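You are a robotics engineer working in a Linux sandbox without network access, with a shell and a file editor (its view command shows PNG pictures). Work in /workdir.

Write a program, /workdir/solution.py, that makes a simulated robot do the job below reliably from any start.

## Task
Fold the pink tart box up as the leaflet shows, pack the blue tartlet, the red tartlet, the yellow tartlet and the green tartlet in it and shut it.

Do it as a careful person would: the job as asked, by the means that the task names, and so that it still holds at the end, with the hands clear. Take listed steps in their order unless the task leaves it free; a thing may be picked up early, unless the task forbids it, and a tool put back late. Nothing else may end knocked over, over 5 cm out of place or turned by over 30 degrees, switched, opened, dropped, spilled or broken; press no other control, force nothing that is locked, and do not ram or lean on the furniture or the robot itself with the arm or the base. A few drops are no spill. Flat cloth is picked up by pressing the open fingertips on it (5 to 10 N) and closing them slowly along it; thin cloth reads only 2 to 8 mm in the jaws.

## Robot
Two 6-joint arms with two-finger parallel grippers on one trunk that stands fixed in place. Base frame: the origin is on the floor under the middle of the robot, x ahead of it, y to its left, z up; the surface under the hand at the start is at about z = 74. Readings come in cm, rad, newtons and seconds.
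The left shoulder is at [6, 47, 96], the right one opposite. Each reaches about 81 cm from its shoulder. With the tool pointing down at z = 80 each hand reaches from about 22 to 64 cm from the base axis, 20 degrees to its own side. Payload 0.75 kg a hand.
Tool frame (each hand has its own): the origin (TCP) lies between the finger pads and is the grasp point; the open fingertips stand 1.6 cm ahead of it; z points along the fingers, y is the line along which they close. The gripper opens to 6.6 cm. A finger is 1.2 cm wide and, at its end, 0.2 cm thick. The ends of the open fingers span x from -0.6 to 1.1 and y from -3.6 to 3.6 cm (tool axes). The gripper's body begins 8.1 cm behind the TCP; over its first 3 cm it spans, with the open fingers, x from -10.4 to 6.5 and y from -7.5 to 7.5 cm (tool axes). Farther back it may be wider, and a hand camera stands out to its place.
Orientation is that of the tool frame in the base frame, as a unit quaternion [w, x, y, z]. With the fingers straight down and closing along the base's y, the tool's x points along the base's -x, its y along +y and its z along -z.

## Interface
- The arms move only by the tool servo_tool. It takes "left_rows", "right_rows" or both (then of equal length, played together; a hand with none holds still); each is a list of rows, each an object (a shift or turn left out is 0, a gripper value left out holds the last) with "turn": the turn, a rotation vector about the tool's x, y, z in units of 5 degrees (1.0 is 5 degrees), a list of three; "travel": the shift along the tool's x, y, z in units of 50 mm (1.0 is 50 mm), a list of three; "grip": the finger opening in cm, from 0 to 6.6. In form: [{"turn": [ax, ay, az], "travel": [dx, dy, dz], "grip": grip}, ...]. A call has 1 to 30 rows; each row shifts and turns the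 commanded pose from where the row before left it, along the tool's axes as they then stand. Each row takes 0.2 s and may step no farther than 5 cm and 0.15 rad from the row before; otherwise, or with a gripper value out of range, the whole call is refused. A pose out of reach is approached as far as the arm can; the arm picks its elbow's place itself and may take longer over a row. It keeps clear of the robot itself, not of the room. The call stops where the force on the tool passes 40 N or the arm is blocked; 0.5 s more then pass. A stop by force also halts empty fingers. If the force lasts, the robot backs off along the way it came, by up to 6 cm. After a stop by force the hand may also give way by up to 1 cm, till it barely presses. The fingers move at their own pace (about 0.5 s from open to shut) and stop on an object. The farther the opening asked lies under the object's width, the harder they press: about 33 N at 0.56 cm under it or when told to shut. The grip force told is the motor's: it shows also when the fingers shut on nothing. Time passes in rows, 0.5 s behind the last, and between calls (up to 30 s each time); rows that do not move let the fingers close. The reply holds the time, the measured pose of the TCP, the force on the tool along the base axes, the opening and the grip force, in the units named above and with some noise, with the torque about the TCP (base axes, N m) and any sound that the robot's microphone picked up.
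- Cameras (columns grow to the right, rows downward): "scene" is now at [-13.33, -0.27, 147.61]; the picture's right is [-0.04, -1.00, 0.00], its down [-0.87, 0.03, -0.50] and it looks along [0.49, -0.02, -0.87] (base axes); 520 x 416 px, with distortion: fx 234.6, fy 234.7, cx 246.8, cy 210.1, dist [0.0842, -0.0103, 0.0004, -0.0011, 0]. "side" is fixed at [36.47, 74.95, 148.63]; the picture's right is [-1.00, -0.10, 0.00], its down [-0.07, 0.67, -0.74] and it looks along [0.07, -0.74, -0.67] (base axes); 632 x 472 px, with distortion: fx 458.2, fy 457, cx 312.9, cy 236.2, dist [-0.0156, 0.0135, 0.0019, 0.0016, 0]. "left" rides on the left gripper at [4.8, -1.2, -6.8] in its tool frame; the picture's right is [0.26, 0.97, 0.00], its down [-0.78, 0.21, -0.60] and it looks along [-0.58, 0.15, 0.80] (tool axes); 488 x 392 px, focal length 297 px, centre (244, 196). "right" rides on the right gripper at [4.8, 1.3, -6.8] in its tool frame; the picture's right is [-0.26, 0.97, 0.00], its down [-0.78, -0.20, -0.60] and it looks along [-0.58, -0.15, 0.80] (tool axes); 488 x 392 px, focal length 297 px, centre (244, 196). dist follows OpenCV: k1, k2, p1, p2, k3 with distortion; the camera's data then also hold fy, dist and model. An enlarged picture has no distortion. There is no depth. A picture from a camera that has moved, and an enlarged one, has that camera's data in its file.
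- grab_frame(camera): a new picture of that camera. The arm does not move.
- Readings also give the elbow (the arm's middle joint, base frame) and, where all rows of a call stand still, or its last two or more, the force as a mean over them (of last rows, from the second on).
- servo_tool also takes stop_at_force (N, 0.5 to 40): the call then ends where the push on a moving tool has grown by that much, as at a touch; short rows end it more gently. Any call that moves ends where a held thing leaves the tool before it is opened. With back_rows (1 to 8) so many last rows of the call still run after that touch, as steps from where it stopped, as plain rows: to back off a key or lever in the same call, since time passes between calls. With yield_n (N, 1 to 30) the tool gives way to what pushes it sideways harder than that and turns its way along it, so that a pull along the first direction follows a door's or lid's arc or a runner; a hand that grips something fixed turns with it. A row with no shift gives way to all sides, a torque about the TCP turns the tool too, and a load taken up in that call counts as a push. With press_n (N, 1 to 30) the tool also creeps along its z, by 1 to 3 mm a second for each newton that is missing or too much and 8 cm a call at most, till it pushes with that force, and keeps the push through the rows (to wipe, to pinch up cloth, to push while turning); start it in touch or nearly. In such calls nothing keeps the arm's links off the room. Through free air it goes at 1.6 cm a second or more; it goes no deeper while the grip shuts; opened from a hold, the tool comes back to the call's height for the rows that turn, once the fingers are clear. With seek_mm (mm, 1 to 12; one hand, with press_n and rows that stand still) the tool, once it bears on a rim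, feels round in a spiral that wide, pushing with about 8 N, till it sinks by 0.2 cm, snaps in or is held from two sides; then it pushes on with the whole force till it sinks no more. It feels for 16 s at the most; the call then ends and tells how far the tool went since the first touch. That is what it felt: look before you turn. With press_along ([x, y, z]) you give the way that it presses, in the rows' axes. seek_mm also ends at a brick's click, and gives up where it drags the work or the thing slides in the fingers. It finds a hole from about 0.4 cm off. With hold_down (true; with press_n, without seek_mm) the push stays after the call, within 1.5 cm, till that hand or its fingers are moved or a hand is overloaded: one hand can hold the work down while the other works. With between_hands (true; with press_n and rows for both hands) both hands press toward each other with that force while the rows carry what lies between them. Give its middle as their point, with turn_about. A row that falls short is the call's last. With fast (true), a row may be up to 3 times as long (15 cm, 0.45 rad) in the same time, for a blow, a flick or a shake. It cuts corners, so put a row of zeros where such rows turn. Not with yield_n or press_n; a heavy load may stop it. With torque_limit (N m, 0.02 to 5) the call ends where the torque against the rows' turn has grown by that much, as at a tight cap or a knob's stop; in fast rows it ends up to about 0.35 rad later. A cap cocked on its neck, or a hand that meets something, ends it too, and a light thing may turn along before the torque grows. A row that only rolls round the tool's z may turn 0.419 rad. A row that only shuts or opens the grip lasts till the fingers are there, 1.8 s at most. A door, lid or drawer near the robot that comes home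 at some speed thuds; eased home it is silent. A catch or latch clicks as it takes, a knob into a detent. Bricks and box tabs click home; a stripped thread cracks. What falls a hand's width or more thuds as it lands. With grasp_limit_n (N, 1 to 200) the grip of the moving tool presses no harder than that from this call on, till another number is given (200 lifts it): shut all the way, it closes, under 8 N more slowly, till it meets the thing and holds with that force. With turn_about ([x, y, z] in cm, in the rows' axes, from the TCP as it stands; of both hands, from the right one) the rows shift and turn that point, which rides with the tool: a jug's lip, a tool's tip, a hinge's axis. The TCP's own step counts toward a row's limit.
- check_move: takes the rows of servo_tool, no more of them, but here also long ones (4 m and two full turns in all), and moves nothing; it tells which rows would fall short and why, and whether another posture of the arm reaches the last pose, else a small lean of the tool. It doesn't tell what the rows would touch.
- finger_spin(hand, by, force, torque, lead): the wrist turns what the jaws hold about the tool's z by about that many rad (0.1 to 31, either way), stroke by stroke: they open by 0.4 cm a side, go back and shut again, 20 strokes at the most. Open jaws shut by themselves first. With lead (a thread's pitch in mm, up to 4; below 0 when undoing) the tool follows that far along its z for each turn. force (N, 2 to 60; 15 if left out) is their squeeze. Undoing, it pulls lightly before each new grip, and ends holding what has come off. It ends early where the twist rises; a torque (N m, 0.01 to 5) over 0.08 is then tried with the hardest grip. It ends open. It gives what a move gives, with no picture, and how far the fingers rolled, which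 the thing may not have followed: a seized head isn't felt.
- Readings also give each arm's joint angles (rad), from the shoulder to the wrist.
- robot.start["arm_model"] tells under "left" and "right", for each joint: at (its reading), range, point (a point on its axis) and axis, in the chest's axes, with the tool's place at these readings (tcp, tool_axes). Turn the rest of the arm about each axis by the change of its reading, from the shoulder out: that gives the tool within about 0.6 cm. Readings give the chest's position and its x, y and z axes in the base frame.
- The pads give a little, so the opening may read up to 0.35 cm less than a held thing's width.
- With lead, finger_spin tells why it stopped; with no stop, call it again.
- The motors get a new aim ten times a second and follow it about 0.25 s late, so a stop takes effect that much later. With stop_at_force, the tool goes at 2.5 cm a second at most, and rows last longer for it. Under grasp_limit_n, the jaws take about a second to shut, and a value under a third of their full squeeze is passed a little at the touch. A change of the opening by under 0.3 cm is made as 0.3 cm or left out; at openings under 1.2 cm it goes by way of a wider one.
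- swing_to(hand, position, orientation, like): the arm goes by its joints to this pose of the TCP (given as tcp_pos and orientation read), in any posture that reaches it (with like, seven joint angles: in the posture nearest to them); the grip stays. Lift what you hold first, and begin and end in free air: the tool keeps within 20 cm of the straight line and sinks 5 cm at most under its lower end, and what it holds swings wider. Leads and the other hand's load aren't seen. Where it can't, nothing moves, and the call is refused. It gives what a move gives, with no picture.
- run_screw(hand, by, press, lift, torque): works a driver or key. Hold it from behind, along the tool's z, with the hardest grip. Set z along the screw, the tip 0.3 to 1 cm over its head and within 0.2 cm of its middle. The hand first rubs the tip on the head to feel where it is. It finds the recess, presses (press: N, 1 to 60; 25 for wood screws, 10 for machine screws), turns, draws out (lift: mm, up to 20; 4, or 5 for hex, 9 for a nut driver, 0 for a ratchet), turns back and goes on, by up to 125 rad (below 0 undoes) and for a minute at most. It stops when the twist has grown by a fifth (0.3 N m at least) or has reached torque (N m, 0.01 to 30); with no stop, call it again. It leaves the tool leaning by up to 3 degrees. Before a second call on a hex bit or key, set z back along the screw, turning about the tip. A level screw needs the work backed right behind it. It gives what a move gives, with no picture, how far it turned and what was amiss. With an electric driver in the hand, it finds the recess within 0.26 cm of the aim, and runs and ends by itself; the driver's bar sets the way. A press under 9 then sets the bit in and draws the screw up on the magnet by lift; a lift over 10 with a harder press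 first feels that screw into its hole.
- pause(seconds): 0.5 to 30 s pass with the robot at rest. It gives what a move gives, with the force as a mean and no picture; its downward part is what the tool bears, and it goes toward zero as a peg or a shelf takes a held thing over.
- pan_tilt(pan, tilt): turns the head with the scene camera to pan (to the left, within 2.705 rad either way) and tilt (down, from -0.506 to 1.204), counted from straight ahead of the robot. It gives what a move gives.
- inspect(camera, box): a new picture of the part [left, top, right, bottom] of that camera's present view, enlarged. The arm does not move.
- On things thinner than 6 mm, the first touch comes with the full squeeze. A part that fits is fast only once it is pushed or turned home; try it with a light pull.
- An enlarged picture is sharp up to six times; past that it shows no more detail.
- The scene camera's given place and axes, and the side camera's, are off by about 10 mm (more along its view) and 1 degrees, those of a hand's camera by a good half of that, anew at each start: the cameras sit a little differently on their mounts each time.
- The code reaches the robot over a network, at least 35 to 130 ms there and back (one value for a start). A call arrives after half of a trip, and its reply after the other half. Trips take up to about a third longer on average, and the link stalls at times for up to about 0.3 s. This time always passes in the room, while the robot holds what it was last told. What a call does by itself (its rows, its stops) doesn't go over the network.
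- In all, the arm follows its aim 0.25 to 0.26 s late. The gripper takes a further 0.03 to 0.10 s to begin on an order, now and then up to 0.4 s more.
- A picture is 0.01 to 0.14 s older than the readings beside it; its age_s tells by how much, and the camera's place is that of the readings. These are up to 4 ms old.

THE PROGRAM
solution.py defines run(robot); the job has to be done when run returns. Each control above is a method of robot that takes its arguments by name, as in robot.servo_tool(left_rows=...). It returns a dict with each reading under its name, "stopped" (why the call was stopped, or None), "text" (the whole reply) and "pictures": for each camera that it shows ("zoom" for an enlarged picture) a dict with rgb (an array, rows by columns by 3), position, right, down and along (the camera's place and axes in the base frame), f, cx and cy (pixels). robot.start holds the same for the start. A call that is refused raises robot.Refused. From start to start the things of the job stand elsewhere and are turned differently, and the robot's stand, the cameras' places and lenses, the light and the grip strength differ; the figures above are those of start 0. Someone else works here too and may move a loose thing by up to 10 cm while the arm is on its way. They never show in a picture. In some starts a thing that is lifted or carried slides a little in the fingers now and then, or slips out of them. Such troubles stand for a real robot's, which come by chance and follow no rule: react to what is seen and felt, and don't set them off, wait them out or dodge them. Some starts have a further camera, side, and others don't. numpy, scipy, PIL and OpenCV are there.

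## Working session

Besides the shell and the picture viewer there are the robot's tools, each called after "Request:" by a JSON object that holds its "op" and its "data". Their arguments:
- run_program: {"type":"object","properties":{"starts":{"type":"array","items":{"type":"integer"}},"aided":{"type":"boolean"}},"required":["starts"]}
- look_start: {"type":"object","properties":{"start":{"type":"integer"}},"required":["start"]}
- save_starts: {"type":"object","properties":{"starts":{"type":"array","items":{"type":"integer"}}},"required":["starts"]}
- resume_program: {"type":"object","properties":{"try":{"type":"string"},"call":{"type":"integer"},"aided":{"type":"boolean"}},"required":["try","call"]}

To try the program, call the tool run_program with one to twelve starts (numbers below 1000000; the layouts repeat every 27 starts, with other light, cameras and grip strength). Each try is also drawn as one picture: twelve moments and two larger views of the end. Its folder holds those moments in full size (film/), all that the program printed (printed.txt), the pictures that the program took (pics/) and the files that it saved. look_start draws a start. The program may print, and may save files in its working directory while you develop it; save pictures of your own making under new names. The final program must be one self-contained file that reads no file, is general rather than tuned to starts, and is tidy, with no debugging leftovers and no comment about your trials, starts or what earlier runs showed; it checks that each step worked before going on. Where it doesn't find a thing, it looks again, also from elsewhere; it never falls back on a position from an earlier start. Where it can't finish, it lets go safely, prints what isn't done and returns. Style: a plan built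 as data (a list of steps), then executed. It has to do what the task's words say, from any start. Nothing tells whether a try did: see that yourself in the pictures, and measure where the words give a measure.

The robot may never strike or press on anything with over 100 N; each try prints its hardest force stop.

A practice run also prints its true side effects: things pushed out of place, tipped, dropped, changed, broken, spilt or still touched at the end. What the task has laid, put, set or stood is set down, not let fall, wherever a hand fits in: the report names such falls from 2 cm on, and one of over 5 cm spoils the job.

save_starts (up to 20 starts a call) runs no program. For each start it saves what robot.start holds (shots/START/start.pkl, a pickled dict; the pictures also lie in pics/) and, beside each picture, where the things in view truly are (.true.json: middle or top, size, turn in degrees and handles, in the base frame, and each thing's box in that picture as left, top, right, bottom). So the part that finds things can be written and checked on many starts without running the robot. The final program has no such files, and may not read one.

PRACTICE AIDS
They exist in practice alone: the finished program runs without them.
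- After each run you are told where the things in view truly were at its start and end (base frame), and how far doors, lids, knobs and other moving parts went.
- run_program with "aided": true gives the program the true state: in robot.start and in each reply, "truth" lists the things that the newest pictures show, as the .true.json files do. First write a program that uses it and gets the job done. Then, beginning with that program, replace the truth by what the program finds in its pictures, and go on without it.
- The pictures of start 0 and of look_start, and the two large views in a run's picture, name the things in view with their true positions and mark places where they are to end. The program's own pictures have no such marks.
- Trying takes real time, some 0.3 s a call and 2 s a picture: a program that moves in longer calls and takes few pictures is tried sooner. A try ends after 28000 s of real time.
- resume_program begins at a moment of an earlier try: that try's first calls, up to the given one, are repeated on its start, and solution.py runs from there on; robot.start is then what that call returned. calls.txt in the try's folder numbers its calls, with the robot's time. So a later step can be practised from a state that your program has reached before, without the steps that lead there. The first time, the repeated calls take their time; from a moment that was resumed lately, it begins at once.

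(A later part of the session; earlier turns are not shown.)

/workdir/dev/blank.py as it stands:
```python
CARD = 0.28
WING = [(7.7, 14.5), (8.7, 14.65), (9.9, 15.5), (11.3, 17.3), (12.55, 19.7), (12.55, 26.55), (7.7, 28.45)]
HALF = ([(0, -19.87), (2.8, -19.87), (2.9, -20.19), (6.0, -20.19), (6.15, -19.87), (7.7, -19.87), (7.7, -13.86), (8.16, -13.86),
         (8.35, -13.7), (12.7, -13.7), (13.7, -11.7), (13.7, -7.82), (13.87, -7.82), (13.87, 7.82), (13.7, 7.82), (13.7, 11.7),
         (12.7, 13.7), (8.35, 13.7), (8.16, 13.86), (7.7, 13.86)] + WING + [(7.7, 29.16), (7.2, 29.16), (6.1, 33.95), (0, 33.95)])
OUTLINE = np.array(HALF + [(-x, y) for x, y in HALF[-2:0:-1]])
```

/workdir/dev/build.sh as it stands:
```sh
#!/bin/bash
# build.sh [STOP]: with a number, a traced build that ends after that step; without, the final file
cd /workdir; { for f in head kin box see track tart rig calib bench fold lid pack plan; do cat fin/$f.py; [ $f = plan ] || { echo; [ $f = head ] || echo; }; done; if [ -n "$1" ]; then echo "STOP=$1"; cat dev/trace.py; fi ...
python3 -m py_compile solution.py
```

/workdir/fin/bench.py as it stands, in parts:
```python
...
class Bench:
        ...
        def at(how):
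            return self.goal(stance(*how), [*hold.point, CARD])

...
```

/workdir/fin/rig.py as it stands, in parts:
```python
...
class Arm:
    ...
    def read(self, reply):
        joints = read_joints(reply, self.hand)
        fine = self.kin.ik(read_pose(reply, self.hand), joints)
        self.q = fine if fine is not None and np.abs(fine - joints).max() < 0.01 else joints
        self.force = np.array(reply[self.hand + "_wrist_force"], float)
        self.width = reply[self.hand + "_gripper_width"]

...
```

```bash
cd /workdir && time K=0.011 LOAD=.1 NOEW=1 BOX="(39.8,-4,0.026)" python3 dev/sim.py 25 2>&1 | tail -34 | cut -c1-160
```

```text
/workdir/solution.py:961: RuntimeWarning: divide by zero encountered in scalar divide
  n = int(min(12, 120 / max(np.linalg.norm(goals[-1].at[:3, 3] - goals[0].at[:3, 3]) for goals in tracks.values()))) + 1
0 #1 t7 start  39.8,-4.0,2 
1 #5 t7 skip  39.8,-4.0,2 
   plan blue [40.7 36.2] 0.95 left 0 0 0 [41. 41.] 0s
   plan red [49.4 30.6] 0.92 left 0 0 0 [51. 37.] 0s
2 #6 t50 ets out of the way  39.8,-4.0,2 
3 #38 t75 y the blank square  39.8,-4.0,2 
4 #53 t75 skip  39.8,-4.0,2 
5 #54 t127 ld up the far side  fs=93(93) 39.6,-4.1,0 
6 #85 t166 d up the near side  ns=90(90) 39.7,-4.1,0 
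7 #107 t198  the far front ear  ffe=91(91) 39.7,-4.1,1 
8 #122 t229 the near front ear  nfe=88(88) 39.7,-4.1,0 
9 #137 t285 n the far back ear  fbe=91(91) 39.6,-4.0,0 
10 #162 t317  the near back ear  nbe=88(88) 39.7,-4.0,1 
11 #177 t383  up the front wall  frw=36(36) 39.6,-4.0,1 
   #216 servo_tool ['heard: a click']
12 #206 t435  and lock its tabs  frw=90(90) wt=90(90) iw=90(90) bw=0(0) 39.6,-3.9,1 
13 #231 t516 ld in the far wing  fw=94(94) 40.5,-2.0,4 
14 #274 t556 d in the near wing  nw=95(95) 40.5,-2.1,3 
15 #297 t598 fold in the flap  flap=57(57) 40.5,-2.2,3 
   plan blue [41.1 41. ] 1.14 left 20 40 0 [43.62 -4.4 ] 1s
16 #321 t640 k the blue tartlet  40.4,-2.6,4 
   plan red [51. 37.] 0.97 left 10 0 40 [37.43 -4.79] 0s
17 #343 t670 ck the red tartlet  40.4,-2.7,4 
   plan yellow [ 31.8 -40.3] 1.17 right 10 60 70 [37.03  1.39] 0s
18 #361 t700 the yellow tartlet  40.2,-2.7,4 
   plan green [ 42.1 -41.3] 1.06 right 10 0 0 [42.99  1.81] 0s
19 #381 t730  the green tartlet  40.2,-2.7,4 
20 #400 t854 l and shut the lid  bw=90(90) lid=93(93) flap=85(85) fw=94(94) nw=95(95) 40.2,-2.8,4 
== sim 25 time 854 calls 440 pics 0 real 114
real	1m54.526s
user	1m54.580s
sys	0m0.116s
```

```bash
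cd /workdir && python3 - <<'EOF'
s=open('fin/bench.py').read()
s=s.replace("n = int(min(12, 120 / max(np.linalg.norm(goals[-1].at[:3, 3] - goals[0].at[:3, 3]) for goals in tracks.values()))) + 1","n = int(120 / max(10, *(np.linalg.norm(goals[-1].at[:3, 3] - goals[0].at[:3, 3]) for goals in tracks.values()))) + 1")
open('fin/bench.py','w').write(s)
EOF
dev/build.sh 99
```

```text
(no output)
```

Request:
{"op": "run_program", "data": {"starts": [1,3,4,5,8,9,10,12], "aided": true}}

```text
start 1: the program ran to its end; ended at 1141 s after 578 calls; force stops 1, the hardest at 42 N; side effects: none; picture: runs/052_start1/film.png
truly, at the start (base frame, cm): pink tart box middle [40.1, -1.3, 74.1], turned -14.0 degrees; blue tartlet middle [33.7, 50.8, 75.4], turned -109.0 degrees; pink tart box inside top [40.1, -1.1, 74.3], turned -14.0 degrees; red tartlet middle [49.9, 40.7, 75.4], turned -149.0 degrees; yellow tartlet middle [58.0, -27.2, 75.4], turned -144.0 degrees; green tartlet middle [35.5, -32.6, 75.4], turned -6.0 degrees; pink tart box front wall middle [37.4, -12.0, 74.1], turned to -0.0 degrees (shut 90.0, open 0.0); pink tart box wall top middle [36.7, -15.1, 74.1], turned to -0.0 degrees (shut 90.0, open 0.0); pink tart box left front ear middle [26.8, -9.1, 74.1], turned to -0.0 degrees (shut 90.0, open 0.0); pink tart box inner wall middle [35.9, -18.1, 74.1], turned to -0.0 degrees (shut 90.0, open 0.0); pink tart box left side middle [29.4, 1.4, 74.1], turned to -0.0 degrees (shut 90.0, open 0.0); pink tart box right front ear middle [48.2, -14.4, 74.1], turned to -0.0 degrees (shut 90.0, open 0.0); pink tart box left lid wing middle [35.7, 22.3, 74.1], turned to 0.0 degrees (shut 90.0, open 0.0); pink tart box right side middle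 [50.8, -3.9, 74.1], turned to -0.0 degrees (shut 90.0, open 0.0); pink tart box lid middle [45.3, 19.6, 74.1], turned to 0.0 degrees (shut 90.0, open 0.0); pink tart box left back ear middle [32.0, 11.8, 74.1], turned to 0.0 degrees (shut 90.0, open 0.0)
truly, at the end (base frame, cm): pink tart box middle [39.9, -2.9, 74.1], turned 2.0 degrees; blue tartlet middle [43.0, -4.4, 75.7], turned 141.0 degrees; pink tart box inside top [39.9, -2.7, 74.3], turned 2.0 degrees; red tartlet middle [36.6, -4.7, 75.7], turned -159.0 degrees; yellow tartlet middle [36.5, 1.3, 75.7], turned -35.0 degrees; green tartlet middle [42.2, 1.3, 75.7], turned -18.0 degrees; pink tart box wall top middle [40.2, -10.7, 79.8], turned to 92.8 degrees (shut 90.0, open 0.0); pink tart box left front ear middle [35.0, -10.9, 77.0], turned to 89.6 degrees (shut 90.0, open 0.0); pink tart box front wall middle [40.2, -11.0, 77.0], turned to 89.5 degrees (shut 90.0, open 0.0); pink tart box inner wall middle [40.1, -10.3, 77.0], turned to 86.5 degrees (shut 90.0, open 0.0); pink tart box lid flap middle [40.1, -9.9, 76.8], turned to 85.3 degrees (shut 90.0, open 0.0); pink tart box left back ear middle [34.4, 4.8, 77.0], turned to 89.6 degrees (shut 90.0, open 0.0); pink tart box back wall middle [39.5, 5.4, 77.0], turned to 87.9 degrees (shut 90.0, open 0.0); pink tart box left side middle [31.7, -3.2, 77.0], turned to 90.2 degrees (shut 90.0, open 0.0); pink tart box left lid wing middle [32.1, -2.7, 77.3], turned to 89.6 degrees (shut 90.0, open 0.0); pink tart box lid middle [39.8, -2.2, 79.5], turned to 94.5 degrees (shut 90.0, open 0.0)
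truly, parts that move: pink tart box front wall turns from 90 (shut) to 0 (open) degrees: -0 at the start, -0.2 to 90.6 on the way, 89.5 at the end; pink tart box wall top turns from 90 (shut) to 0 (open) degrees: -0 at the start, -2 to 94.1 on the way, 92.8 at the end; pink tart box left front ear turns from 90 (shut) to 0 (open) degrees: -0 at the start, -65.5 to 155 on the way, 89.6 at the end; pink tart box inner wall turns from 90 (shut) to 0 (open) degrees: -0 at the start, -0 to 136.9 on the way, 86.5 at the end; pink tart box left side turns from 90 (shut) to 0 (open) degrees: -0 at the start, -0 to 157.1 on the way, 90.2 at the end; pink tart box right front ear turns from 90 (shut) to 0 (open) degrees: -0 at the start, -69.1 to 150.6 on the way, 89.6 at the end; pink tart box left lid wing turns from 90 (shut) to 0 (open) degrees: 0 at the start, 0 to 161 on the way, 89.6 at the end; pink tart box right side turns from 90 (shut) to 0 (open) degrees: -0 at the start, -0 to 158.3 on the way, 90.2 at the end

start 3: the program ran to its end; ended at 1305 s after 669 calls; force stops 1, the hardest at 41 N; side effects: none; picture: runs/052_start3/film.png
truly, at the start (base frame, cm): pink tart box middle [45.4, -3.6, 74.1], turned 6.0 degrees; blue tartlet middle [52.4, 38.6, 75.4], turned -179.0 degrees; pink tart box inside top [45.4, -3.4, 74.3], turned 6.0 degrees; red tartlet middle [63.2, 35.9, 75.4], turned 110.0 degrees; yellow tartlet middle [67.1, -30.8, 75.4], turned -153.0 degrees; green tartlet middle [35.6, -34.9, 75.4], turned 57.0 degrees; pink tart box left lid wing middle [33.3, 17.1, 74.1], turned to 0.0 degrees (shut 90.0, open 0.0); pink tart box left front ear middle [35.7, -15.5, 74.1], turned to -0.0 degrees (shut 90.0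, open 0.0); pink tart box left back ear middle [33.4, 5.9, 74.1], turned to 0.0 degrees (shut 90.0, open 0.0); pink tart box wall top middle [47.0, -17.7, 74.1], turned to -0.0 degrees (shut 90.0, open 0.0); pink tart box inner wall middle [47.3, -20.8, 74.1], turned to -0.0 degrees (shut 90.0, open 0.0); pink tart box front wall middle [46.6, -14.5, 74.1], turned to -0.0 degrees (shut 90.0, open 0.0); pink tart box lid middle [43.1, 17.8, 74.1], turned to 0.0 degrees (shut 90.0, open 0.0); pink tart box back wall middle [44.3, 7.4, 74.1], turned to -0.0 degrees (shut 90.0, open 0.0); pink tart box left side middle [34.5, -4.8, 74.1], turned to -0.0 degrees (shut 90.0, open 0.0); pink tart box lid flap middle [42.1, 27.8, 74.1], turned to 0.0 degrees (shut 90.0, open 0.0)
truly, at the end (base frame, cm): pink tart box middle [40.1, -3.8, 74.1], turned 4.0 degrees; blue tartlet middle [43.4, -5.6, 75.7], turned 147.0 degrees; pink tart box inside top [40.0, -3.7, 74.3], turned 4.0 degrees; red tartlet middle [37.0, -6.0, 75.7], turned 97.0 degrees; yellow tartlet middle [42.8, 0.4, 75.7], turned -115.0 degrees; green tartlet middle [36.2, 0.3, 75.7], turned 131.0 degrees; pink tart box wall top middle [40.7, -11.7, 79.8], turned to 93.2 degrees (shut 90.0, open 0.0); pink tart box left front ear middle [35.5, -12.0, 77.0], turned to 89.6 degrees (shut 90.0, open 0.0); pink tart box front wall middle [40.7, -12.0, 77.0], turned to 89.5 degrees (shut 90.0, open 0.0); pink tart box inner wall middle [40.6, -11.3, 77.0], turned to 86.1 degrees (shut 90.0, open 0.0); pink tart box lid flap middle [40.6, -10.8, 76.8], turned to 85.3 degrees (shut 90.0, open 0.0); pink tart box right front ear middle [45.8, -11.2, 77.0], turned to 89.6 degrees (shut 90.0, open 0.0); pink tart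 box left side middle [31.9, -4.5, 77.0], turned to 89.9 degrees (shut 90.0, open 0.0); pink tart box left lid wing middle [32.3, -4.0, 77.3], turned to 89.1 degrees (shut 90.0, open 0.0); pink tart box back wall middle [39.4, 4.4, 77.0], turned to 88.0 degrees (shut 90.0, open 0.0); pink tart box lid middle [40.0, -3.1, 79.5], turned to 94.5 degrees (shut 90.0, open 0.0)
truly, parts that move: pink tart box left lid wing turns from 90 (shut) to 0 (open) degrees: 0 at the start, 0 to 167.1 on the way, 89.1 at the end; pink tart box left front ear turns from 90 (shut) to 0 (open) degrees: -0 at the start, -50.9 to 153.6 on the way, 89.6 at the end; pink tart box left back ear turns from 90 (shut) to 0 (open) degrees: 0 at the start, -50.9 to 150.9 on the way, 89.7 at the end; pink tart box wall top turns from 90 (shut) to 0 (open) degrees: -0 at the start, -2.2 to 94.8 on the way, 93.2 at the end; pink tart box inner wall turns from 90 (shut) to 0 (open) degrees: -0 at the start, -0 to 135.1 on the way, 86.1 at the end; pink tart box front wall turns from 90 (shut) to 0 (open) degrees: -0 at the start, -0.2 to 90.6 on the way, 89.5 at the end; pink tart box lid turns from 90 (shut) to 0 (open) degrees: 0 at the start, -0.5 to 94.5 on the way, 94.5 at the end; pink tart box back wall turns from 90 (shut) to 0 (open) degrees: -0 at the start, -0.7 to 90.5 on the way, 88 at the end

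start 4: the program ran to its end; ended at 1283 s after 639 calls; force stops 1, the hardest at 41 N; side effects: none; picture: runs/052_start4/film.png
truly, at the start (base frame, cm): pink tart box middle [39.1, -6.8, 74.1], turned 12.0 degrees; blue tartlet middle [36.4, 34.4, 75.4], turned 40.0 degrees; pink tart box inside top [39.1, -6.7, 74.3], turned 12.0 degrees; red tartlet middle [64.5, 27.6, 75.4], turned 126.0 degrees; yellow tartlet middle [31.5, -34.9, 75.4], turned 177.0 degrees; green tartlet middle [60.1, -18.1, 75.4], turned -158.0 degrees; pink tart box left side middle [28.4, -9.2, 74.1], turned to -0.0 degrees (shut 90.0, open 0.0); pink tart box left lid wing middle [24.8, 12.4, 74.1], turned to 0.0 degrees (shut 90.0, open 0.0); pink tart box left back ear middle [26.1, 1.3, 74.1], turned to 0.0 degrees (shut 90.0, open 0.0); pink tart box lid middle [34.5, 14.2, 74.1], turned to 0.0 degrees (shut 90.0, open 0.0); pink tart box left front ear middle [30.7, -19.7, 74.1], turned to -0.0 degrees (shut 90.0, open 0.0); pink tart box back wall middle [36.8, 3.9, 74.1], turned to -0.0 degrees (shut 90.0, open 0.0); pink tart box front wall middle [41.5, -17.6, 74.1], turned to -0.0 degrees (shut 90.0, open 0.0); pink tart box lid flap middle [32.4, 24.0, 74.1], turned to 0.0 degrees (shut 90.0, open 0.0); pink tart box right lid wing middle [44.1, 16.7, 74.1], turned to 0.0 degrees (shut 90.0, open 0.0); pink tart box wall top middle [42.2, -20.7, 74.1], turned to -0.0 degrees (shut 90.0, open 0.0)
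truly, at the end (base frame, cm): pink tart box middle [39.7, -4.3, 74.1], turned -1.0 degrees; blue tartlet middle [43.1, -6.1, 75.7], turned -43.0 degrees; pink tart box inside top [39.7, -4.1, 74.3], turned -1.0 degrees; red tartlet middle [37.0, -6.2, 75.7], turned 114.0 degrees; yellow tartlet middle [42.8, -0.2, 75.7], turned 165.0 degrees; green tartlet middle [36.0, -0.1, 75.7], turned -53.0 degrees; pink tart box wall top middle [39.6, -12.1, 79.8], turned to 92.5 degrees (shut 90.0, open 0.0); pink tart box left front ear middle [34.4, -12.0, 77.0], turned to 89.6 degrees (shut 90.0, open 0.0); pink tart box front wall middle [39.6, -12.5, 77.0], turned to 89.5 degrees (shut 90.0, open 0.0); pink tart box inner wall middle [39.6, -11.8, 77.0], turned to 86.7 degrees (shut 90.0, open 0.0); pink tart box lid flap middle [39.6, -11.3, 76.8], turned to 85.4 degrees (shut 90.0, open 0.0); pink tart box right front ear middle [44.8, -12.2, 77.0], turned to 89.6 degrees (shut 90.0, open 0.0); pink tart box left back ear middle [34.7, 3.6, 77.0], turned to 90.1 degrees (shut 90.0, open 0.0); pink tart box left side middle [31.6, -4.2, 77.0], turned to 90.2 degrees (shut 90.0, open 0.0); pink tart box back wall middle [39.9, 4.0, 77.0], turned to 88.0 degrees (shut 90.0, open 0.0); pink tart box lid middle [39.8, -3.6, 79.5], turned to 94.4 degrees (shut 90.0, open 0.0)
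truly, parts that move: pink tart box left side turns from 90 (shut) to 0 (open) degrees: -0 at the start, -0 to 154.1 on the way, 90.2 at the end; pink tart box left lid wing turns from 90 (shut) to 0 (open) degrees: 0 at the start, 0 to 162.8 on the way, 90.5 at the end; pink tart box left back ear turns from 90 (shut) to 0 (open) degrees: 0 at the start, -55.7 to 156.4 on the way, 90.1 at the end; pink tart box lid turns from 90 (shut) to 0 (open) degrees: 0 at the start, -0.3 to 94.4 on the way, 94.4 at the end; pink tart box left front ear turns from 90 (shut) to 0 (open) degrees: -0 at the start, -55.7 to 155.2 on the way, 89.6 at the end; pink tart box back wall turns from 90 (shut) to 0 (open) degrees: -0 at the start, -0.3 to 90.5 on the way, 88 at the end; pink tart box front wall turns from 90 (shut) to 0 (open) degrees: -0 at the start, -0.2 to 90.5 on the way, 89.5 at the end; pink tart box lid flap turns from 90 (shut) to 0 (open) degrees: 0 at the start, 0 to 127.5 on the way, 85.4 at the end

start 5: the program ran to its end; ended at 1320 s after 635 calls; force stops 1, the hardest at 48 N; side effects: none; picture: runs/052_start5/film.png
truly, at the start (base frame, cm): pink tart box middle [46.9, 3.8, 74.1], turned 170.0 degrees; blue tartlet middle [35.7, 35.1, 75.4], turned 0.0 degrees; pink tart box inside top [46.9, 3.6, 74.3], turned 170.0 degrees; red tartlet middle [44.4, 37.8, 75.4], turned 57.0 degrees; yellow tartlet middle [40.8, -37.3, 75.4], turned -173.0 degrees; green tartlet middle [68.9, -30.0, 75.4], turned -154.0 degrees; pink tart box right lid wing middle [33.4, -16.0, 74.1], turned to 0.0 degrees (shut 90.0, open 0.0); pink tart box right back ear middle [34.2, -4.9, 74.1], turned to 0.0 degrees (shut 90.0, open 0.0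); pink tart box lid middle [43.2, -17.4, 74.1], turned to 0.0 degrees (shut 90.0, open 0.0); pink tart box back wall middle [45.0, -7.0, 74.1], turned to -0.0 degrees (shut 90.0, open 0.0); pink tart box lid flap middle [41.4, -27.3, 74.1], turned to 0.0 degrees (shut 90.0, open 0.0); pink tart box right front ear middle [38.0, 16.3, 74.1], turned to -0.0 degrees (shut 90.0, open 0.0); pink tart box right side middle [36.1, 5.7, 74.1], turned to -0.0 degrees (shut 90.0, open 0.0); pink tart box left lid wing middle [52.9, -19.4, 74.1], turned to 0.0 degrees (shut 90.0, open 0.0); pink tart box front wall middle [48.9, 14.7, 74.1], turned to -0.0 degrees (shut 90.0, open 0.0); pink tart box left back ear middle [55.9, -8.7, 74.1], turned to 0.0 degrees (shut 90.0, open 0.0)
truly, at the end (base frame, cm): pink tart box middle [39.6, 3.4, 74.1], turned 176.0 degrees; blue tartlet middle [36.3, -0.5, 75.7], turned -126.0 degrees; pink tart box inside top [39.6, 3.2, 74.3], turned 176.0 degrees; red tartlet middle [42.3, -0.9, 75.7], turned 17.0 degrees; yellow tartlet middle [42.4, 5.0, 75.7], turned 179.0 degrees; green tartlet middle [36.1, 5.2, 75.7], turned -39.0 degrees; pink tart box wall top middle [40.1, 11.2, 79.8], turned to 92.2 degrees (shut 90.0, open 0.0); pink tart box right front ear middle [34.9, 11.6, 77.0], turned to 89.6 degrees (shut 90.0, open 0.0); pink tart box front wall middle [40.1, 11.6, 77.0], turned to 89.5 degrees (shut 90.0, open 0.0); pink tart box inner wall middle [40.1, 10.8, 77.0], turned to 87.1 degrees (shut 90.0, open 0.0); pink tart box lid flap middle [40.0, 10.4, 77.1], turned to 86.3 degrees (shut 90.0, open 0.0); pink tart box left front ear middle [45.3, 10.9, 77.0], turned to 89.6 degrees (shut 90.0, open 0.0); pink tart box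 back wall middle [39.0, -4.9, 77.0], turned to 87.9 degrees (shut 90.0, open 0.0); pink tart box right back ear middle [33.9, -4.1, 77.0], turned to 89.9 degrees (shut 90.0, open 0.0); pink tart box right side middle [31.5, 3.9, 77.0], turned to 89.9 degrees (shut 90.0, open 0.0); pink tart box right lid wing middle [31.8, 3.5, 77.4], turned to 88.4 degrees (shut 90.0, open 0.0)
truly, parts that move: pink tart box right lid wing turns from 90 (shut) to 0 (open) degrees: 0 at the start, 0 to 164.3 on the way, 88.4 at the end; pink tart box right back ear turns from 90 (shut) to 0 (open) degrees: 0 at the start, -59.6 to 153.9 on the way, 89.9 at the end; pink tart box lid turns from 90 (shut) to 0 (open) degrees: 0 at the start, -0.3 to 93.5 on the way, 93.5 at the end; pink tart box back wall turns from 90 (shut) to 0 (open) degrees: -0 at the start, -1 to 90.5 on the way, 87.9 at the end; pink tart box lid flap turns from 90 (shut) to 0 (open) degrees: 0 at the start, 0 to 121.5 on the way, 86.3 at the end; pink tart box right front ear turns from 90 (shut) to 0 (open) degrees: -0 at the start, -59.7 to 153.3 on the way, 89.6 at the end; pink tart box right side turns from 90 (shut) to 0 (open) degrees: -0 at the start, -0 to 155.2 on the way, 89.9 at the end; pink tart box left lid wing turns from 90 (shut) to 0 (open) degrees: 0 at the start, 0 to 167.4 on the way, 95.3 at the end

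start 8: the program ran to its end; ended at 1183 s after 589 calls; force stops 0; side effects: none; picture: runs/052_start8/film.png
truly, at the start (base frame, cm): pink tart box middle [36.1, 2.3, 74.1], turned 4.0 degrees; blue tartlet middle [64.8, 24.8, 75.4], turned 25.0 degrees; pink tart box inside top [36.1, 2.4, 74.3], turned 4.0 degrees; red tartlet middle [42.9, 42.3, 75.4], turned 11.0 degrees; yellow tartlet middle [35.4, -35.4, 75.4], turned 98.0 degrees; green tartlet middle [59.4, -38.3, 75.4], turned -27.0 degrees; pink tart box inner wall middle [37.3, -15.1, 74.1], turned to -0.0 degrees (shut 90.0, open 0.0); pink tart box wall top middle [37.1, -11.9, 74.1], turned to -0.0 degrees (shut 90.0, open 0.0); pink tart box lid middle [34.6, 23.7, 74.1], turned to 0.0 degrees (shut 90.0, open 0.0); pink tart box front wall middle [36.9, -8.7, 74.1], turned to -0.0 degrees (shut 90.0, open 0.0); pink tart box back wall middle [35.3, 13.3, 74.1], turned to -0.0 degrees (shut 90.0, open 0.0); pink tart box right lid wing middle [44.5, 24.8, 74.1], turned to 0.0 degrees (shut 90.0, open 0.0); pink tart box left front ear middle [25.9, -9.2, 74.1], turned to -0.0 degrees (shut 90.0, open 0.0); pink tart box right back ear middle [46.3, 13.7, 74.1], turned to 0.0 degrees (shut 90.0, open 0.0); pink tart box left lid wing middle [24.7, 23.4, 74.1], turned to 0.0 degrees (shut 90.0, open 0.0); pink tart box right front ear middle [47.8, -7.7, 74.1], turned to -0.0 degrees (shut 90.0, open 0.0)
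truly, at the end (base frame, cm): pink tart box middle [39.9, -4.3, 74.1], turned -1.0 degrees; blue tartlet middle [43.2, -6.1, 75.7], turned -10.0 degrees; pink tart box inside top [39.9, -4.2, 74.3], turned -1.0 degrees; red tartlet middle [37.0, -6.4, 75.7], turned -43.0 degrees; yellow tartlet middle [43.0, 0.1, 75.7], turned 99.0 degrees; green tartlet middle [36.4, -0.1, 75.7], turned 101.0 degrees; pink tart box wall top middle [39.7, -12.2, 79.8], turned to 92.3 degrees (shut 90.0, open 0.0); pink tart box left front ear middle [34.5, -12.1, 77.0], turned to 89.6 degrees (shut 90.0, open 0.0); pink tart box front wall middle [39.7, -12.5, 77.0], turned to 89.5 degrees (shut 90.0, open 0.0); pink tart box inner wall middle [39.7, -11.8, 77.0], turned to 87.0 degrees (shut 90.0, open 0.0); pink tart box lid flap middle [39.8, -11.4, 77.0], turned to 86.2 degrees (shut 90.0, open 0.0); pink tart box right front ear middle [45.0, -12.3, 77.0], turned to 89.6 degrees (shut 90.0, open 0.0); pink tart box left back ear middle [34.8, 3.6, 77.0], turned to 90.1 degrees (shut 90.0, open 0.0); pink tart box left side middle [31.7, -4.2, 77.0], turned to 89.7 degrees (shut 90.0, open 0.0); pink tart box back wall middle [40.0, 3.9, 77.0], turned to 87.9 degrees (shut 90.0, open 0.0); pink tart box lid middle [39.9, -3.6, 79.6], turned to 93.7 degrees (shut 90.0, open 0.0)
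truly, parts that move: pink tart box inner wall turns from 90 (shut) to 0 (open) degrees: -0 at the start, -0 to 132.8 on the way, 87 at the end; pink tart box wall top turns from 90 (shut) to 0 (open) degrees: -0 at the start, -1.4 to 93.7 on the way, 92.3 at the end; pink tart box lid turns from 90 (shut) to 0 (open) degrees: 0 at the start, -0.4 to 93.7 on the way, 93.7 at the end; pink tart box front wall turns from 90 (shut) to 0 (open) degrees: -0 at the start, -0.2 to 90.6 on the way, 89.5 at the end; pink tart box back wall turns from 90 (shut) to 0 (open) degrees: -0 at the start, -0.2 to 90.5 on the way, 87.9 at the end; pink tart box right lid wing turns from 90 (shut) to 0 (open) degrees: 0 at the start, 0 to 166.2 on the way, 98.3 at the end; pink tart box left front ear turns from 90 (shut) to 0 (open) degrees: -0 at the start, -45.7 to 154.4 on the way, 89.6 at the end; pink tart box right back ear turns from 90 (shut) to 0 (open) degrees: 0 at the start, -68.8 to 157.5 on the way, 90 at the end

start 9: the program ran to its end; ended at 761 s after 366 calls; force stops 3, the hardest at 40 N; side effects: none; picture: runs/052_start9/film.png
truly, at the start (base frame, cm): pink tart box middle [44.7, -7.7, 74.1], turned 4.0 degrees; blue tartlet middle [33.7, 43.1, 75.4], turned 113.0 degrees; pink tart box inside top [44.7, -7.5, 74.3], turned 4.0 degrees; red tartlet middle [47.9, 47.8, 75.4], turned -178.0 degrees; yellow tartlet middle [51.0, -36.3, 75.4], turned 58.0 degrees; green tartlet middle [31.5, -30.9, 75.4], turned -36.0 degrees; pink tart box left lid wing middle [33.2, 13.3, 74.1], turned to 0.0 degrees (shut 90.0, open 0.0); pink tart box lid flap middle [42.3, 23.7, 74.1], turned to 0.0 degrees (shut 90.0, open 0.0); pink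 tart box lid middle [43.1, 13.7, 74.1], turned to 0.0 degrees (shut 90.0, open 0.0); pink tart box right lid wing middle [52.9, 14.8, 74.1], turned to 0.0 degrees (shut 90.0, open 0.0); pink tart box back wall middle [43.9, 3.3, 74.1], turned to -0.0 degrees (shut 90.0, open 0.0); pink tart box left back ear middle [32.9, 2.2, 74.1], turned to 0.0 degrees (shut 90.0, open 0.0); pink tart box left side middle [33.8, -8.6, 74.1], turned to -0.0 degrees (shut 90.0, open 0.0); pink tart box left front ear middle [34.6, -19.3, 74.1], turned to -0.0 degrees (shut 90.0, open 0.0); pink tart box right back ear middle [54.9, 3.9, 74.1], turned to 0.0 degrees (shut 90.0, open 0.0); pink tart box front wall middle [45.6, -18.7, 74.1], turned to -0.0 degrees (shut 90.0, open 0.0)
truly, at the end (base frame, cm): pink tart box middle [39.7, -3.0, 74.1], turned 6.0 degrees; blue tartlet middle [33.7, 43.1, 75.4], turned 113.0 degrees; pink tart box inside top [39.6, -2.8, 74.3], turned 6.0 degrees; red tartlet middle [47.9, 47.8, 75.4], turned -178.0 degrees; yellow tartlet middle [51.0, -36.3, 75.4], turned 58.0 degrees; green tartlet middle [31.5, -30.9, 75.4], turned -36.0 degrees; pink tart box lid flap middle [36.6, 28.4, 74.2], turned to 0.1 degrees (shut 90.0, open 0.0); pink tart box inner wall middle [40.7, -13.7, 81.2], turned to 72.8 degrees (shut 90.0, open 0.0); pink tart box wall top middle [40.8, -15.2, 78.7], turned to 5.8 degrees (shut 90.0, open 0.0); pink tart box lid middle [37.6, 18.4, 74.1], turned to -0.0 degrees (shut 90.0, open 0.0); pink tart box left lid wing middle [27.7, 17.8, 74.2], turned to 0.1 degrees (shut 90.0, open 0.0); pink tart box right lid wing middle [47.4, 19.7, 74.2], turned to 0.2 degrees (shut 90.0, open 0.0); pink tart box left front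 ear middle [35.3, -11.4, 77.0], turned to 87.5 degrees (shut 90.0, open 0.0); pink tart box front wall middle [40.6, -13.1, 76.3], turned to 47.8 degrees (shut 90.0, open 0.0); pink tart box right front ear middle [45.6, -10.3, 77.0], turned to 90.2 degrees (shut 90.0, open 0.0); pink tart box back wall middle [38.6, 8.0, 74.1], turned to 0.0 degrees (shut 90.0, open 0.0)
truly, parts that move: pink tart box left lid wing turns from 90 (shut) to 0 (open) degrees: 0 at the start, 0 to 0.2 on the way, 0.1 at the end; pink tart box lid flap turns from 90 (shut) to 0 (open) degrees: 0 at the start, 0 to 0.2 on the way, 0.1 at the end; pink tart box lid turns from 90 (shut) to 0 (open) degrees: 0 at the start, -0.4 to 0 on the way, -0 at the end; pink tart box right lid wing turns from 90 (shut) to 0 (open) degrees: 0 at the start, 0 to 0.2 on the way, 0.2 at the end; pink tart box back wall turns from 90 (shut) to 0 (open) degrees: -0 at the start, -0.8 to 0.3 on the way, 0 at the end; pink tart box left back ear turns from 90 (shut) to 0 (open) degrees: 0 at the start, -50 to 153.7 on the way, 90.8 at the end; pink tart box left side turns from 90 (shut) to 0 (open) degrees: -0 at the start, -0 to 152.4 on the way, 90.5 at the end; pink tart box left front ear turns from 90 (shut) to 0 (open) degrees: -0 at the start, -50.1 to 155.4 on the way, 87.5 at the end

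start 10: the program ran to its end; ended at 1322 s after 677 calls; force stops 0; side effects: none; picture: runs/052_start10/film.png
truly, at the start (base frame, cm): pink tart box middle [39.4, 11.0, 74.1], turned -11.0 degrees; blue tartlet middle [32.3, 45.8, 75.4], turned -71.0 degrees; pink tart box inside top [39.4, 11.2, 74.3], turned -11.0 degrees; red tartlet middle [53.0, 52.4, 75.4], turned -57.0 degrees; yellow tartlet middle [26.9, -28.7, 75.4], turned 35.0 degrees; green tartlet middle [39.1, -21.6, 75.4], turned 26.0 degrees; pink tart box wall top middle [36.7, -3.0, 74.1], turned to -0.0 degrees (shut 90.0, open 0.0); pink tart box front wall middle [37.3, 0.2, 74.1], turned to -0.0 degrees (shut 90.0, open 0.0); pink tart box inner wall middle [36.1, -6.1, 74.1], turned to -0.0 degrees (shut 90.0, open 0.0); pink tart box left front ear middle [26.6, 2.5, 74.1], turned to -0.0 degrees (shut 90.0, open 0.0); pink tart box right front ear middle [48.2, -1.7, 74.1], turned to -0.0 degrees (shut 90.0, open 0.0); pink tart box left side middle [28.6, 13.1, 74.1], turned to -0.0 degrees (shut 90.0, open 0.0); pink tart box right side middle [50.2, 8.9, 74.1], turned to -0.0 degrees (shut 90.0, open 0.0); pink tart box lid middle [43.5, 32.1, 74.1], turned to 0.0 degrees (shut 90.0, open 0.0); pink tart box back wall middle [41.5, 21.8, 74.1], turned to -0.0 degrees (shut 90.0, open 0.0); pink tart box left lid wing middle [33.8, 34.3, 74.1], turned to 0.0 degrees (shut 90.0, open 0.0)
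truly, at the end (base frame, cm): pink tart box middle [39.2, -3.8, 74.1], turned -1.0 degrees; blue tartlet middle [35.8, -5.2, 75.7], turned -162.0 degrees; pink tart box inside top [39.2, -3.6, 74.3], turned -1.0 degrees; red tartlet middle [41.9, -5.7, 75.7], turned -119.0 degrees; yellow tartlet middle [42.5, -0.1, 75.7], turned -13.0 degrees; green tartlet middle [36.8, 0.3, 75.7], turned 107.0 degrees; pink tart box wall top middle [39.0, -11.7, 79.9], turned to 88.7 degrees (shut 90.0, open 0.0); pink tart box left front ear middle [33.8, -11.5, 77.0], turned to 89.6 degrees (shut 90.0, open 0.0); pink tart box front wall middle [39.0, -12.0, 77.0], turned to 89.5 degrees (shut 90.0, open 0.0); pink tart box inner wall middle [39.0, -11.3, 77.1], turned to 90.6 degrees (shut 90.0, open 0.0); pink tart box lid flap middle [39.0, -10.8, 77.2], turned to 86.6 degrees (shut 90.0, open 0.0); pink tart box right front ear middle [44.2, -11.8, 77.0], turned to 89.6 degrees (shut 90.0, open 0.0); pink tart box left back ear middle [34.2, 4.1, 77.0], turned to 90.1 degrees (shut 90.0, open 0.0); pink tart box lid middle [39.2, -3.1, 79.7], turned to 93.2 degrees (shut 90.0, open 0.0); pink tart box left side middle [31.0, -3.6, 77.0], turned to 89.7 degrees (shut 90.0, open 0.0); pink tart box back wall middle [39.4, 4.5, 77.0], turned to 87.9 degrees (shut 90.0, open 0.0)
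truly, parts that move: pink tart box wall top turns from 90 (shut) to 0 (open) degrees: -0 at the start, -2.5 to 90.2 on the way, 88.7 at the end; pink tart box front wall turns from 90 (shut) to 0 (open) degrees: -0 at the start, -0.2 to 90.5 on the way, 89.5 at the end; pink tart box inner wall turns from 90 (shut) to 0 (open) degrees: -0 at the start, -0 to 133 on the way, 90.6 at the end; pink tart box left front ear turns from 90 (shut) to 0 (open) degrees: -0 at the start, -48.7 to 155.7 on the way, 89.6 at the end; pink tart box right front ear turns from 90 (shut) to 0 (open) degrees: -0 at the start, -69.4 to 153.5 on the way, 89.6 at the end; pink tart box left side turns from 90 (shut) to 0 (open) degrees: -0 at the start, -0 to 152.1 on the way, 89.7 at the end; pink tart box right side turns from 90 (shut) to 0 (open) degrees: -0 at the start, -0 to 158.3 on the way, 89.7 at the end; pink tart box lid turns from 90 (shut) to 0 (open) degrees: 0 at the start, -0.4 to 93.2 on the way, 93.2 at the end

start 12: the program ran to its end; ended at 1288 s after 653 calls; force stops 1, the hardest at 47 N; side effects: none; picture: runs/052_start12/film.png
truly, at the start (base frame, cm): pink tart box middle [38.2, -4.5, 74.1], turned -29.0 degrees; blue tartlet middle [52.0, 34.9, 75.4], turned 134.0 degrees; pink tart box inside top [38.2, -4.3, 74.3], turned -29.0 degrees; red tartlet middle [39.0, 41.4, 75.4], turned 83.0 degrees; yellow tartlet middle [47.5, -36.9, 75.4], turned 42.0 degrees; green tartlet middle [37.8, -32.9, 75.4], turned 172.0 degrees; pink tart box left back ear middle [33.8, 10.3, 74.1], turned to 0.0 degrees (shut 90.0, open 0.0); pink tart box left lid wing middle [40.2, 19.5, 74.1], turned to 0.0 degrees (shut 90.0, open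 0.0); pink tart box left side middle [28.5, 0.9, 74.1], turned to -0.0 degrees (shut 90.0, open 0.0); pink tart box back wall middle [43.5, 5.2, 74.1], turned to -0.0 degrees (shut 90.0, open 0.0); pink tart box front wall middle [32.8, -14.1, 74.1], turned to -0.0 degrees (shut 90.0, open 0.0); pink tart box wall top middle [31.2, -16.9, 74.1], turned to -0.0 degrees (shut 90.0, open 0.0); pink tart box lid middle [48.7, 14.3, 74.1], turned to 0.0 degrees (shut 90.0, open 0.0); pink tart box inner wall middle [29.7, -19.6, 74.1], turned to -0.0 degrees (shut 90.0, open 0.0); pink tart box left front ear middle [23.3, -8.5, 74.1], turned to -0.0 degrees (shut 90.0, open 0.0); pink tart box right front ear middle [42.5, -19.2, 74.1], turned to -0.0 degrees (shut 90.0, open 0.0)
truly, at the end (base frame, cm): pink tart box middle [39.5, -3.6, 74.1], turned 0.0 degrees; blue tartlet middle [42.6, -5.5, 75.7], turned 74.0 degrees; pink tart box inside top [39.5, -3.4, 74.3], turned 0.0 degrees; red tartlet middle [36.4, -5.5, 75.7], turned 42.0 degrees; yellow tartlet middle [42.9, 0.9, 75.7], turned 81.0 degrees; green tartlet middle [35.9, 0.8, 75.7], turned -73.0 degrees; pink tart box wall top middle [39.5, -11.4, 79.8], turned to 92.0 degrees (shut 90.0, open 0.0); pink tart box left front ear middle [34.2, -11.4, 77.0], turned to 89.6 degrees (shut 90.0, open 0.0); pink tart box front wall middle [39.5, -11.8, 77.0], turned to 89.5 degrees (shut 90.0, open 0.0); pink tart box inner wall middle [39.5, -11.1, 77.0], turned to 87.3 degrees (shut 90.0, open 0.0); pink tart box lid flap middle [39.5, -10.6, 76.9], turned to 85.9 degrees (shut 90.0, open 0.0); pink tart box right front ear middle [44.7, -11.5, 77.0], turned to 89.6 degrees (shut 90.0, open 0.0); pink tart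 box left back ear middle [34.4, 4.3, 77.0], turned to 90.1 degrees (shut 90.0, open 0.0); pink tart box back wall middle [39.6, 4.7, 77.0], turned to 87.9 degrees (shut 90.0, open 0.0); pink tart box left side middle [31.4, -3.5, 77.0], turned to 89.7 degrees (shut 90.0, open 0.0); pink tart box lid middle [39.5, -2.9, 79.6], turned to 94.0 degrees (shut 90.0, open 0.0)
truly, parts that move: pink tart box left back ear turns from 90 (shut) to 0 (open) degrees: 0 at the start, -32.2 to 155 on the way, 90.1 at the end; pink tart box left lid wing turns from 90 (shut) to 0 (open) degrees: 0 at the start, 0 to 162.5 on the way, 89.6 at the end; pink tart box left side turns from 90 (shut) to 0 (open) degrees: -0 at the start, -0 to 148 on the way, 89.7 at the end; pink tart box back wall turns from 90 (shut) to 0 (open) degrees: -0 at the start, -0.2 to 90.5 on the way, 87.9 at the end; pink tart box front wall turns from 90 (shut) to 0 (open) degrees: -0 at the start, -0.2 to 90.5 on the way, 89.5 at the end; pink tart box wall top turns from 90 (shut) to 0 (open) degrees: -0 at the start, -1.4 to 93.9 on the way, 92 at the end; pink tart box lid turns from 90 (shut) to 0 (open) degrees: 0 at the start, -0.3 to 94 on the way, 94 at the end; pink tart box inner wall turns from 90 (shut) to 0 (open) degrees: -0 at the start, -0 to 134.8 on the way, 87.3 at the end
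```

```bash
cd /workdir; cp solution.py keep/solution052_traced.py; cp -r fin keep/fin052; for d in runs/052_*; do echo "== $d"; grep -vE "^[0-9]+ #[0-9]+ t[0-9]+ [^x]*$|   plan |heard: a click" $d/log.txt | grep -vE "^(0|1|2|3|4|1[6-9]) #[0-9]+ t[0-9]+ .{18}  " | cut -c1-190; done
```

```text
== runs/052_start1
   #293 servo_tool ['heard: click, click']
   #348 servo_tool ['stopped in row 12 (left hand): the force on the tool passed its limit at 42 N (the readings are from after the stop); the commanded pose is now the measured one']
   FAILED a move was stopped: stopped in row 12 (left hand): the force on the tool passed its limit at 42 N (the readings are from after the stop); the commanded pose is now the measured one
   again frw=91 wt=83 iw=93 fs=92 ns=91 ffe=89 fbe=93 nfe=93 nbe=92 fw=99 nw=-1
14 #341 t774 d in the near wing x2 nw=95(94) 40.0,-2.2,361 
== runs/052_start10
   #359 servo_tool ['heard: click, click']
== runs/052_start12
   #289 servo_tool ['heard: click, click']
   #385 servo_tool ['stopped in row 12 (left hand): the force on the tool passed its limit at 47 N (the readings are from after the stop); the commanded pose is now the measured one']
   FAILED a move was stopped: stopped in row 12 (left hand): the force on the tool passed its limit at 47 N (the readings are from after the stop); the commanded pose is now the measured one
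   again frw=91 wt=83 iw=97 fs=91 ns=91 ffe=92 fbe=93 nfe=93 nbe=91 fw=97 nw=-0
14 #337 t924 d in the near wing x2 nw=96(95) 39.7,-2.5,359 
== runs/052_start3
   #119 servo_tool ["right hand out of reach, approached as far as the arm can: row 1 (row 1: the arm can't take that pose from this posture; short by 0.0 cm and 0.052 rad)"]
   FAILED a move was stopped: out of reach @ pry:1032<crease:1075<action:1768<c
   #138 servo_tool ['stopped in row 6 (left hand): the force on the tool passed its limit at 41 N (the readings are from after the stop); the commanded pose is now the measured one']
   FAILED a move was stopped: stopped in row 6 (left hand): the force on the tool passed its limit at 41 N (the readings are from after the stop); the commanded pose is now the measured one 
   again fs=13 ffe=-1 fbe=2
5 #98 t312 ld up the far side x2 fs=92(92) 38.9,-3.9,-4 
   #376 servo_tool ['heard: click, click']
   #588 servo_tool ['stopped in row 5 (right hand): the held thing left the tool; the commanded pose is now the measured one']
   FAILED a move was stopped: stopped in row 5 (right hand): the held thing left the tool; the commanded pose is now the measured one @ carry_tartlet:1483<pack:1529<actio
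   again frw=90 wt=82 iw=94 flap=61 fs=92 ns=90 ffe=94 fbe=91 nfe=91 nbe=90 fw=101 nw=100
19 #575 t1162  the green tartlet x2 39.8,-3.4,4 
== runs/052_start4
   #301 servo_tool ['heard: click, click']
   #356 servo_tool ['stopped in row 1 (left hand): the force on the tool passed its limit at 41 N (the readings are from after the stop); the commanded pose is now the measured one']
   FAILED a move was stopped: stopped in row 1 (left hand): the force on the tool passed its limit at 41 N (the readings are from after the stop); the commanded pose is now the measured one 
   again frw=90 wt=83 iw=94 fs=91 ns=91 ffe=93 fbe=96 nfe=93 nbe=94 fw=98 nw=-1
14 #348 t810 d in the near wing x2 nw=98(96) 40.0,-2.3,-1 
   FAILED the right arm does not reach [ 53. -11.  83.] @ leg:634<carry_tartlet:1483<pack:15
   again frw=90 wt=81 iw=94 flap=60 fs=92 ns=90 ffe=93 fbe=94 nfe=93 nbe=93 fw=98 nw=97
   FAILED the green tartlet is not between the fingers @ carry_tartlet:1466<pack:1529<actio
   again frw=90 wt=81 iw=95 flap=60 fs=92 ns=90 ffe=93 fbe=94 nfe=93 nbe=93 fw=98 nw=97
19 #518 t1139  the green tartlet x3 39.6,-3.2,-1 
== runs/052_start5
   #313 servo_tool ['heard: click, click']
   #390 servo_tool ['stopped in row 3 (right hand): the force on the tool passed its limit at 48 N (the readings are from after the stop); the commanded pose is now the measured one']
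   FAILED a move was stopped: stopped in row 3 (right hand): the force on the tool passed its limit at 48 N (the readings are from after the stop); the commanded pose is now the measured one
   again frw=90 wt=84 iw=95 fs=92 ns=91 ffe=94 fbe=94 nfe=91 nbe=92 fw=101 nw=18
14 #378 t915 d in the near wing x2 nw=99(98) 40.1,1.8,177 
== runs/052_start8
   #278 pause ['heard: click, click']
== runs/052_start9
   #287 servo_tool ['stopped in row 9 (right hand): the held thing left the tool; the commanded pose is now the measured one']
   FAILED a move was stopped: stopped in row 9 (right hand): the held thing left the tool; the commanded pose is now the measured one @ roll_over:1170<lock_front:1177<act
   again frw=45 wt=43 iw=39 fs=92 ns=90 ffe=89 fbe=93 nfe=90 nbe=92
   #322 servo_tool ['stopped in row 4 (right hand): the force on the tool passed its limit at 40 N (the readings are from after the stop); the commanded pose is now the measured one']
   FAILED a move was stopped: stopped in row 4 (right hand): the force on the tool passed its limit at 40 N (the readings are from after the stop); the commanded pose is now the measured one
   again frw=47 wt=35 iw=46 fs=92 ns=90 ffe=88 fbe=93 nfe=93 nbe=92
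   #342 servo_tool ['stopped in row 4 (right hand): the force on the tool passed its limit at 40 N (the readings are from after the stop); the commanded pose is now the measured one']
   FAILED a move was stopped: stopped in row 4 (right hand): the force on the tool passed its limit at 40 N (the readings are from after the stop); the commanded pose is now the measured one
   again frw=46 wt=29 iw=52 fs=92 ns=90 ffe=88 fbe=93 nfe=94 nbe=92
   #361 servo_tool ['stopped in row 5 (right hand): the force on the tool passed its limit at 40 N (the readings are from after the stop); the commanded pose is now the measured one']
   FAILED a move was stopped: stopped in row 5 (right hand): the force on the tool passed its limit at 40 N (the readings are from after the stop); the commanded pose is now the measured one
12 #278 t759  and lock its tabs x4 frw=46(48) wt=29(6) iw=52(73) bw=0(0) 39.5,-4.1,3 a move was stopped: stopped in row 5 (right hand): the force on the tool passed its limit at 40 N (the re
```

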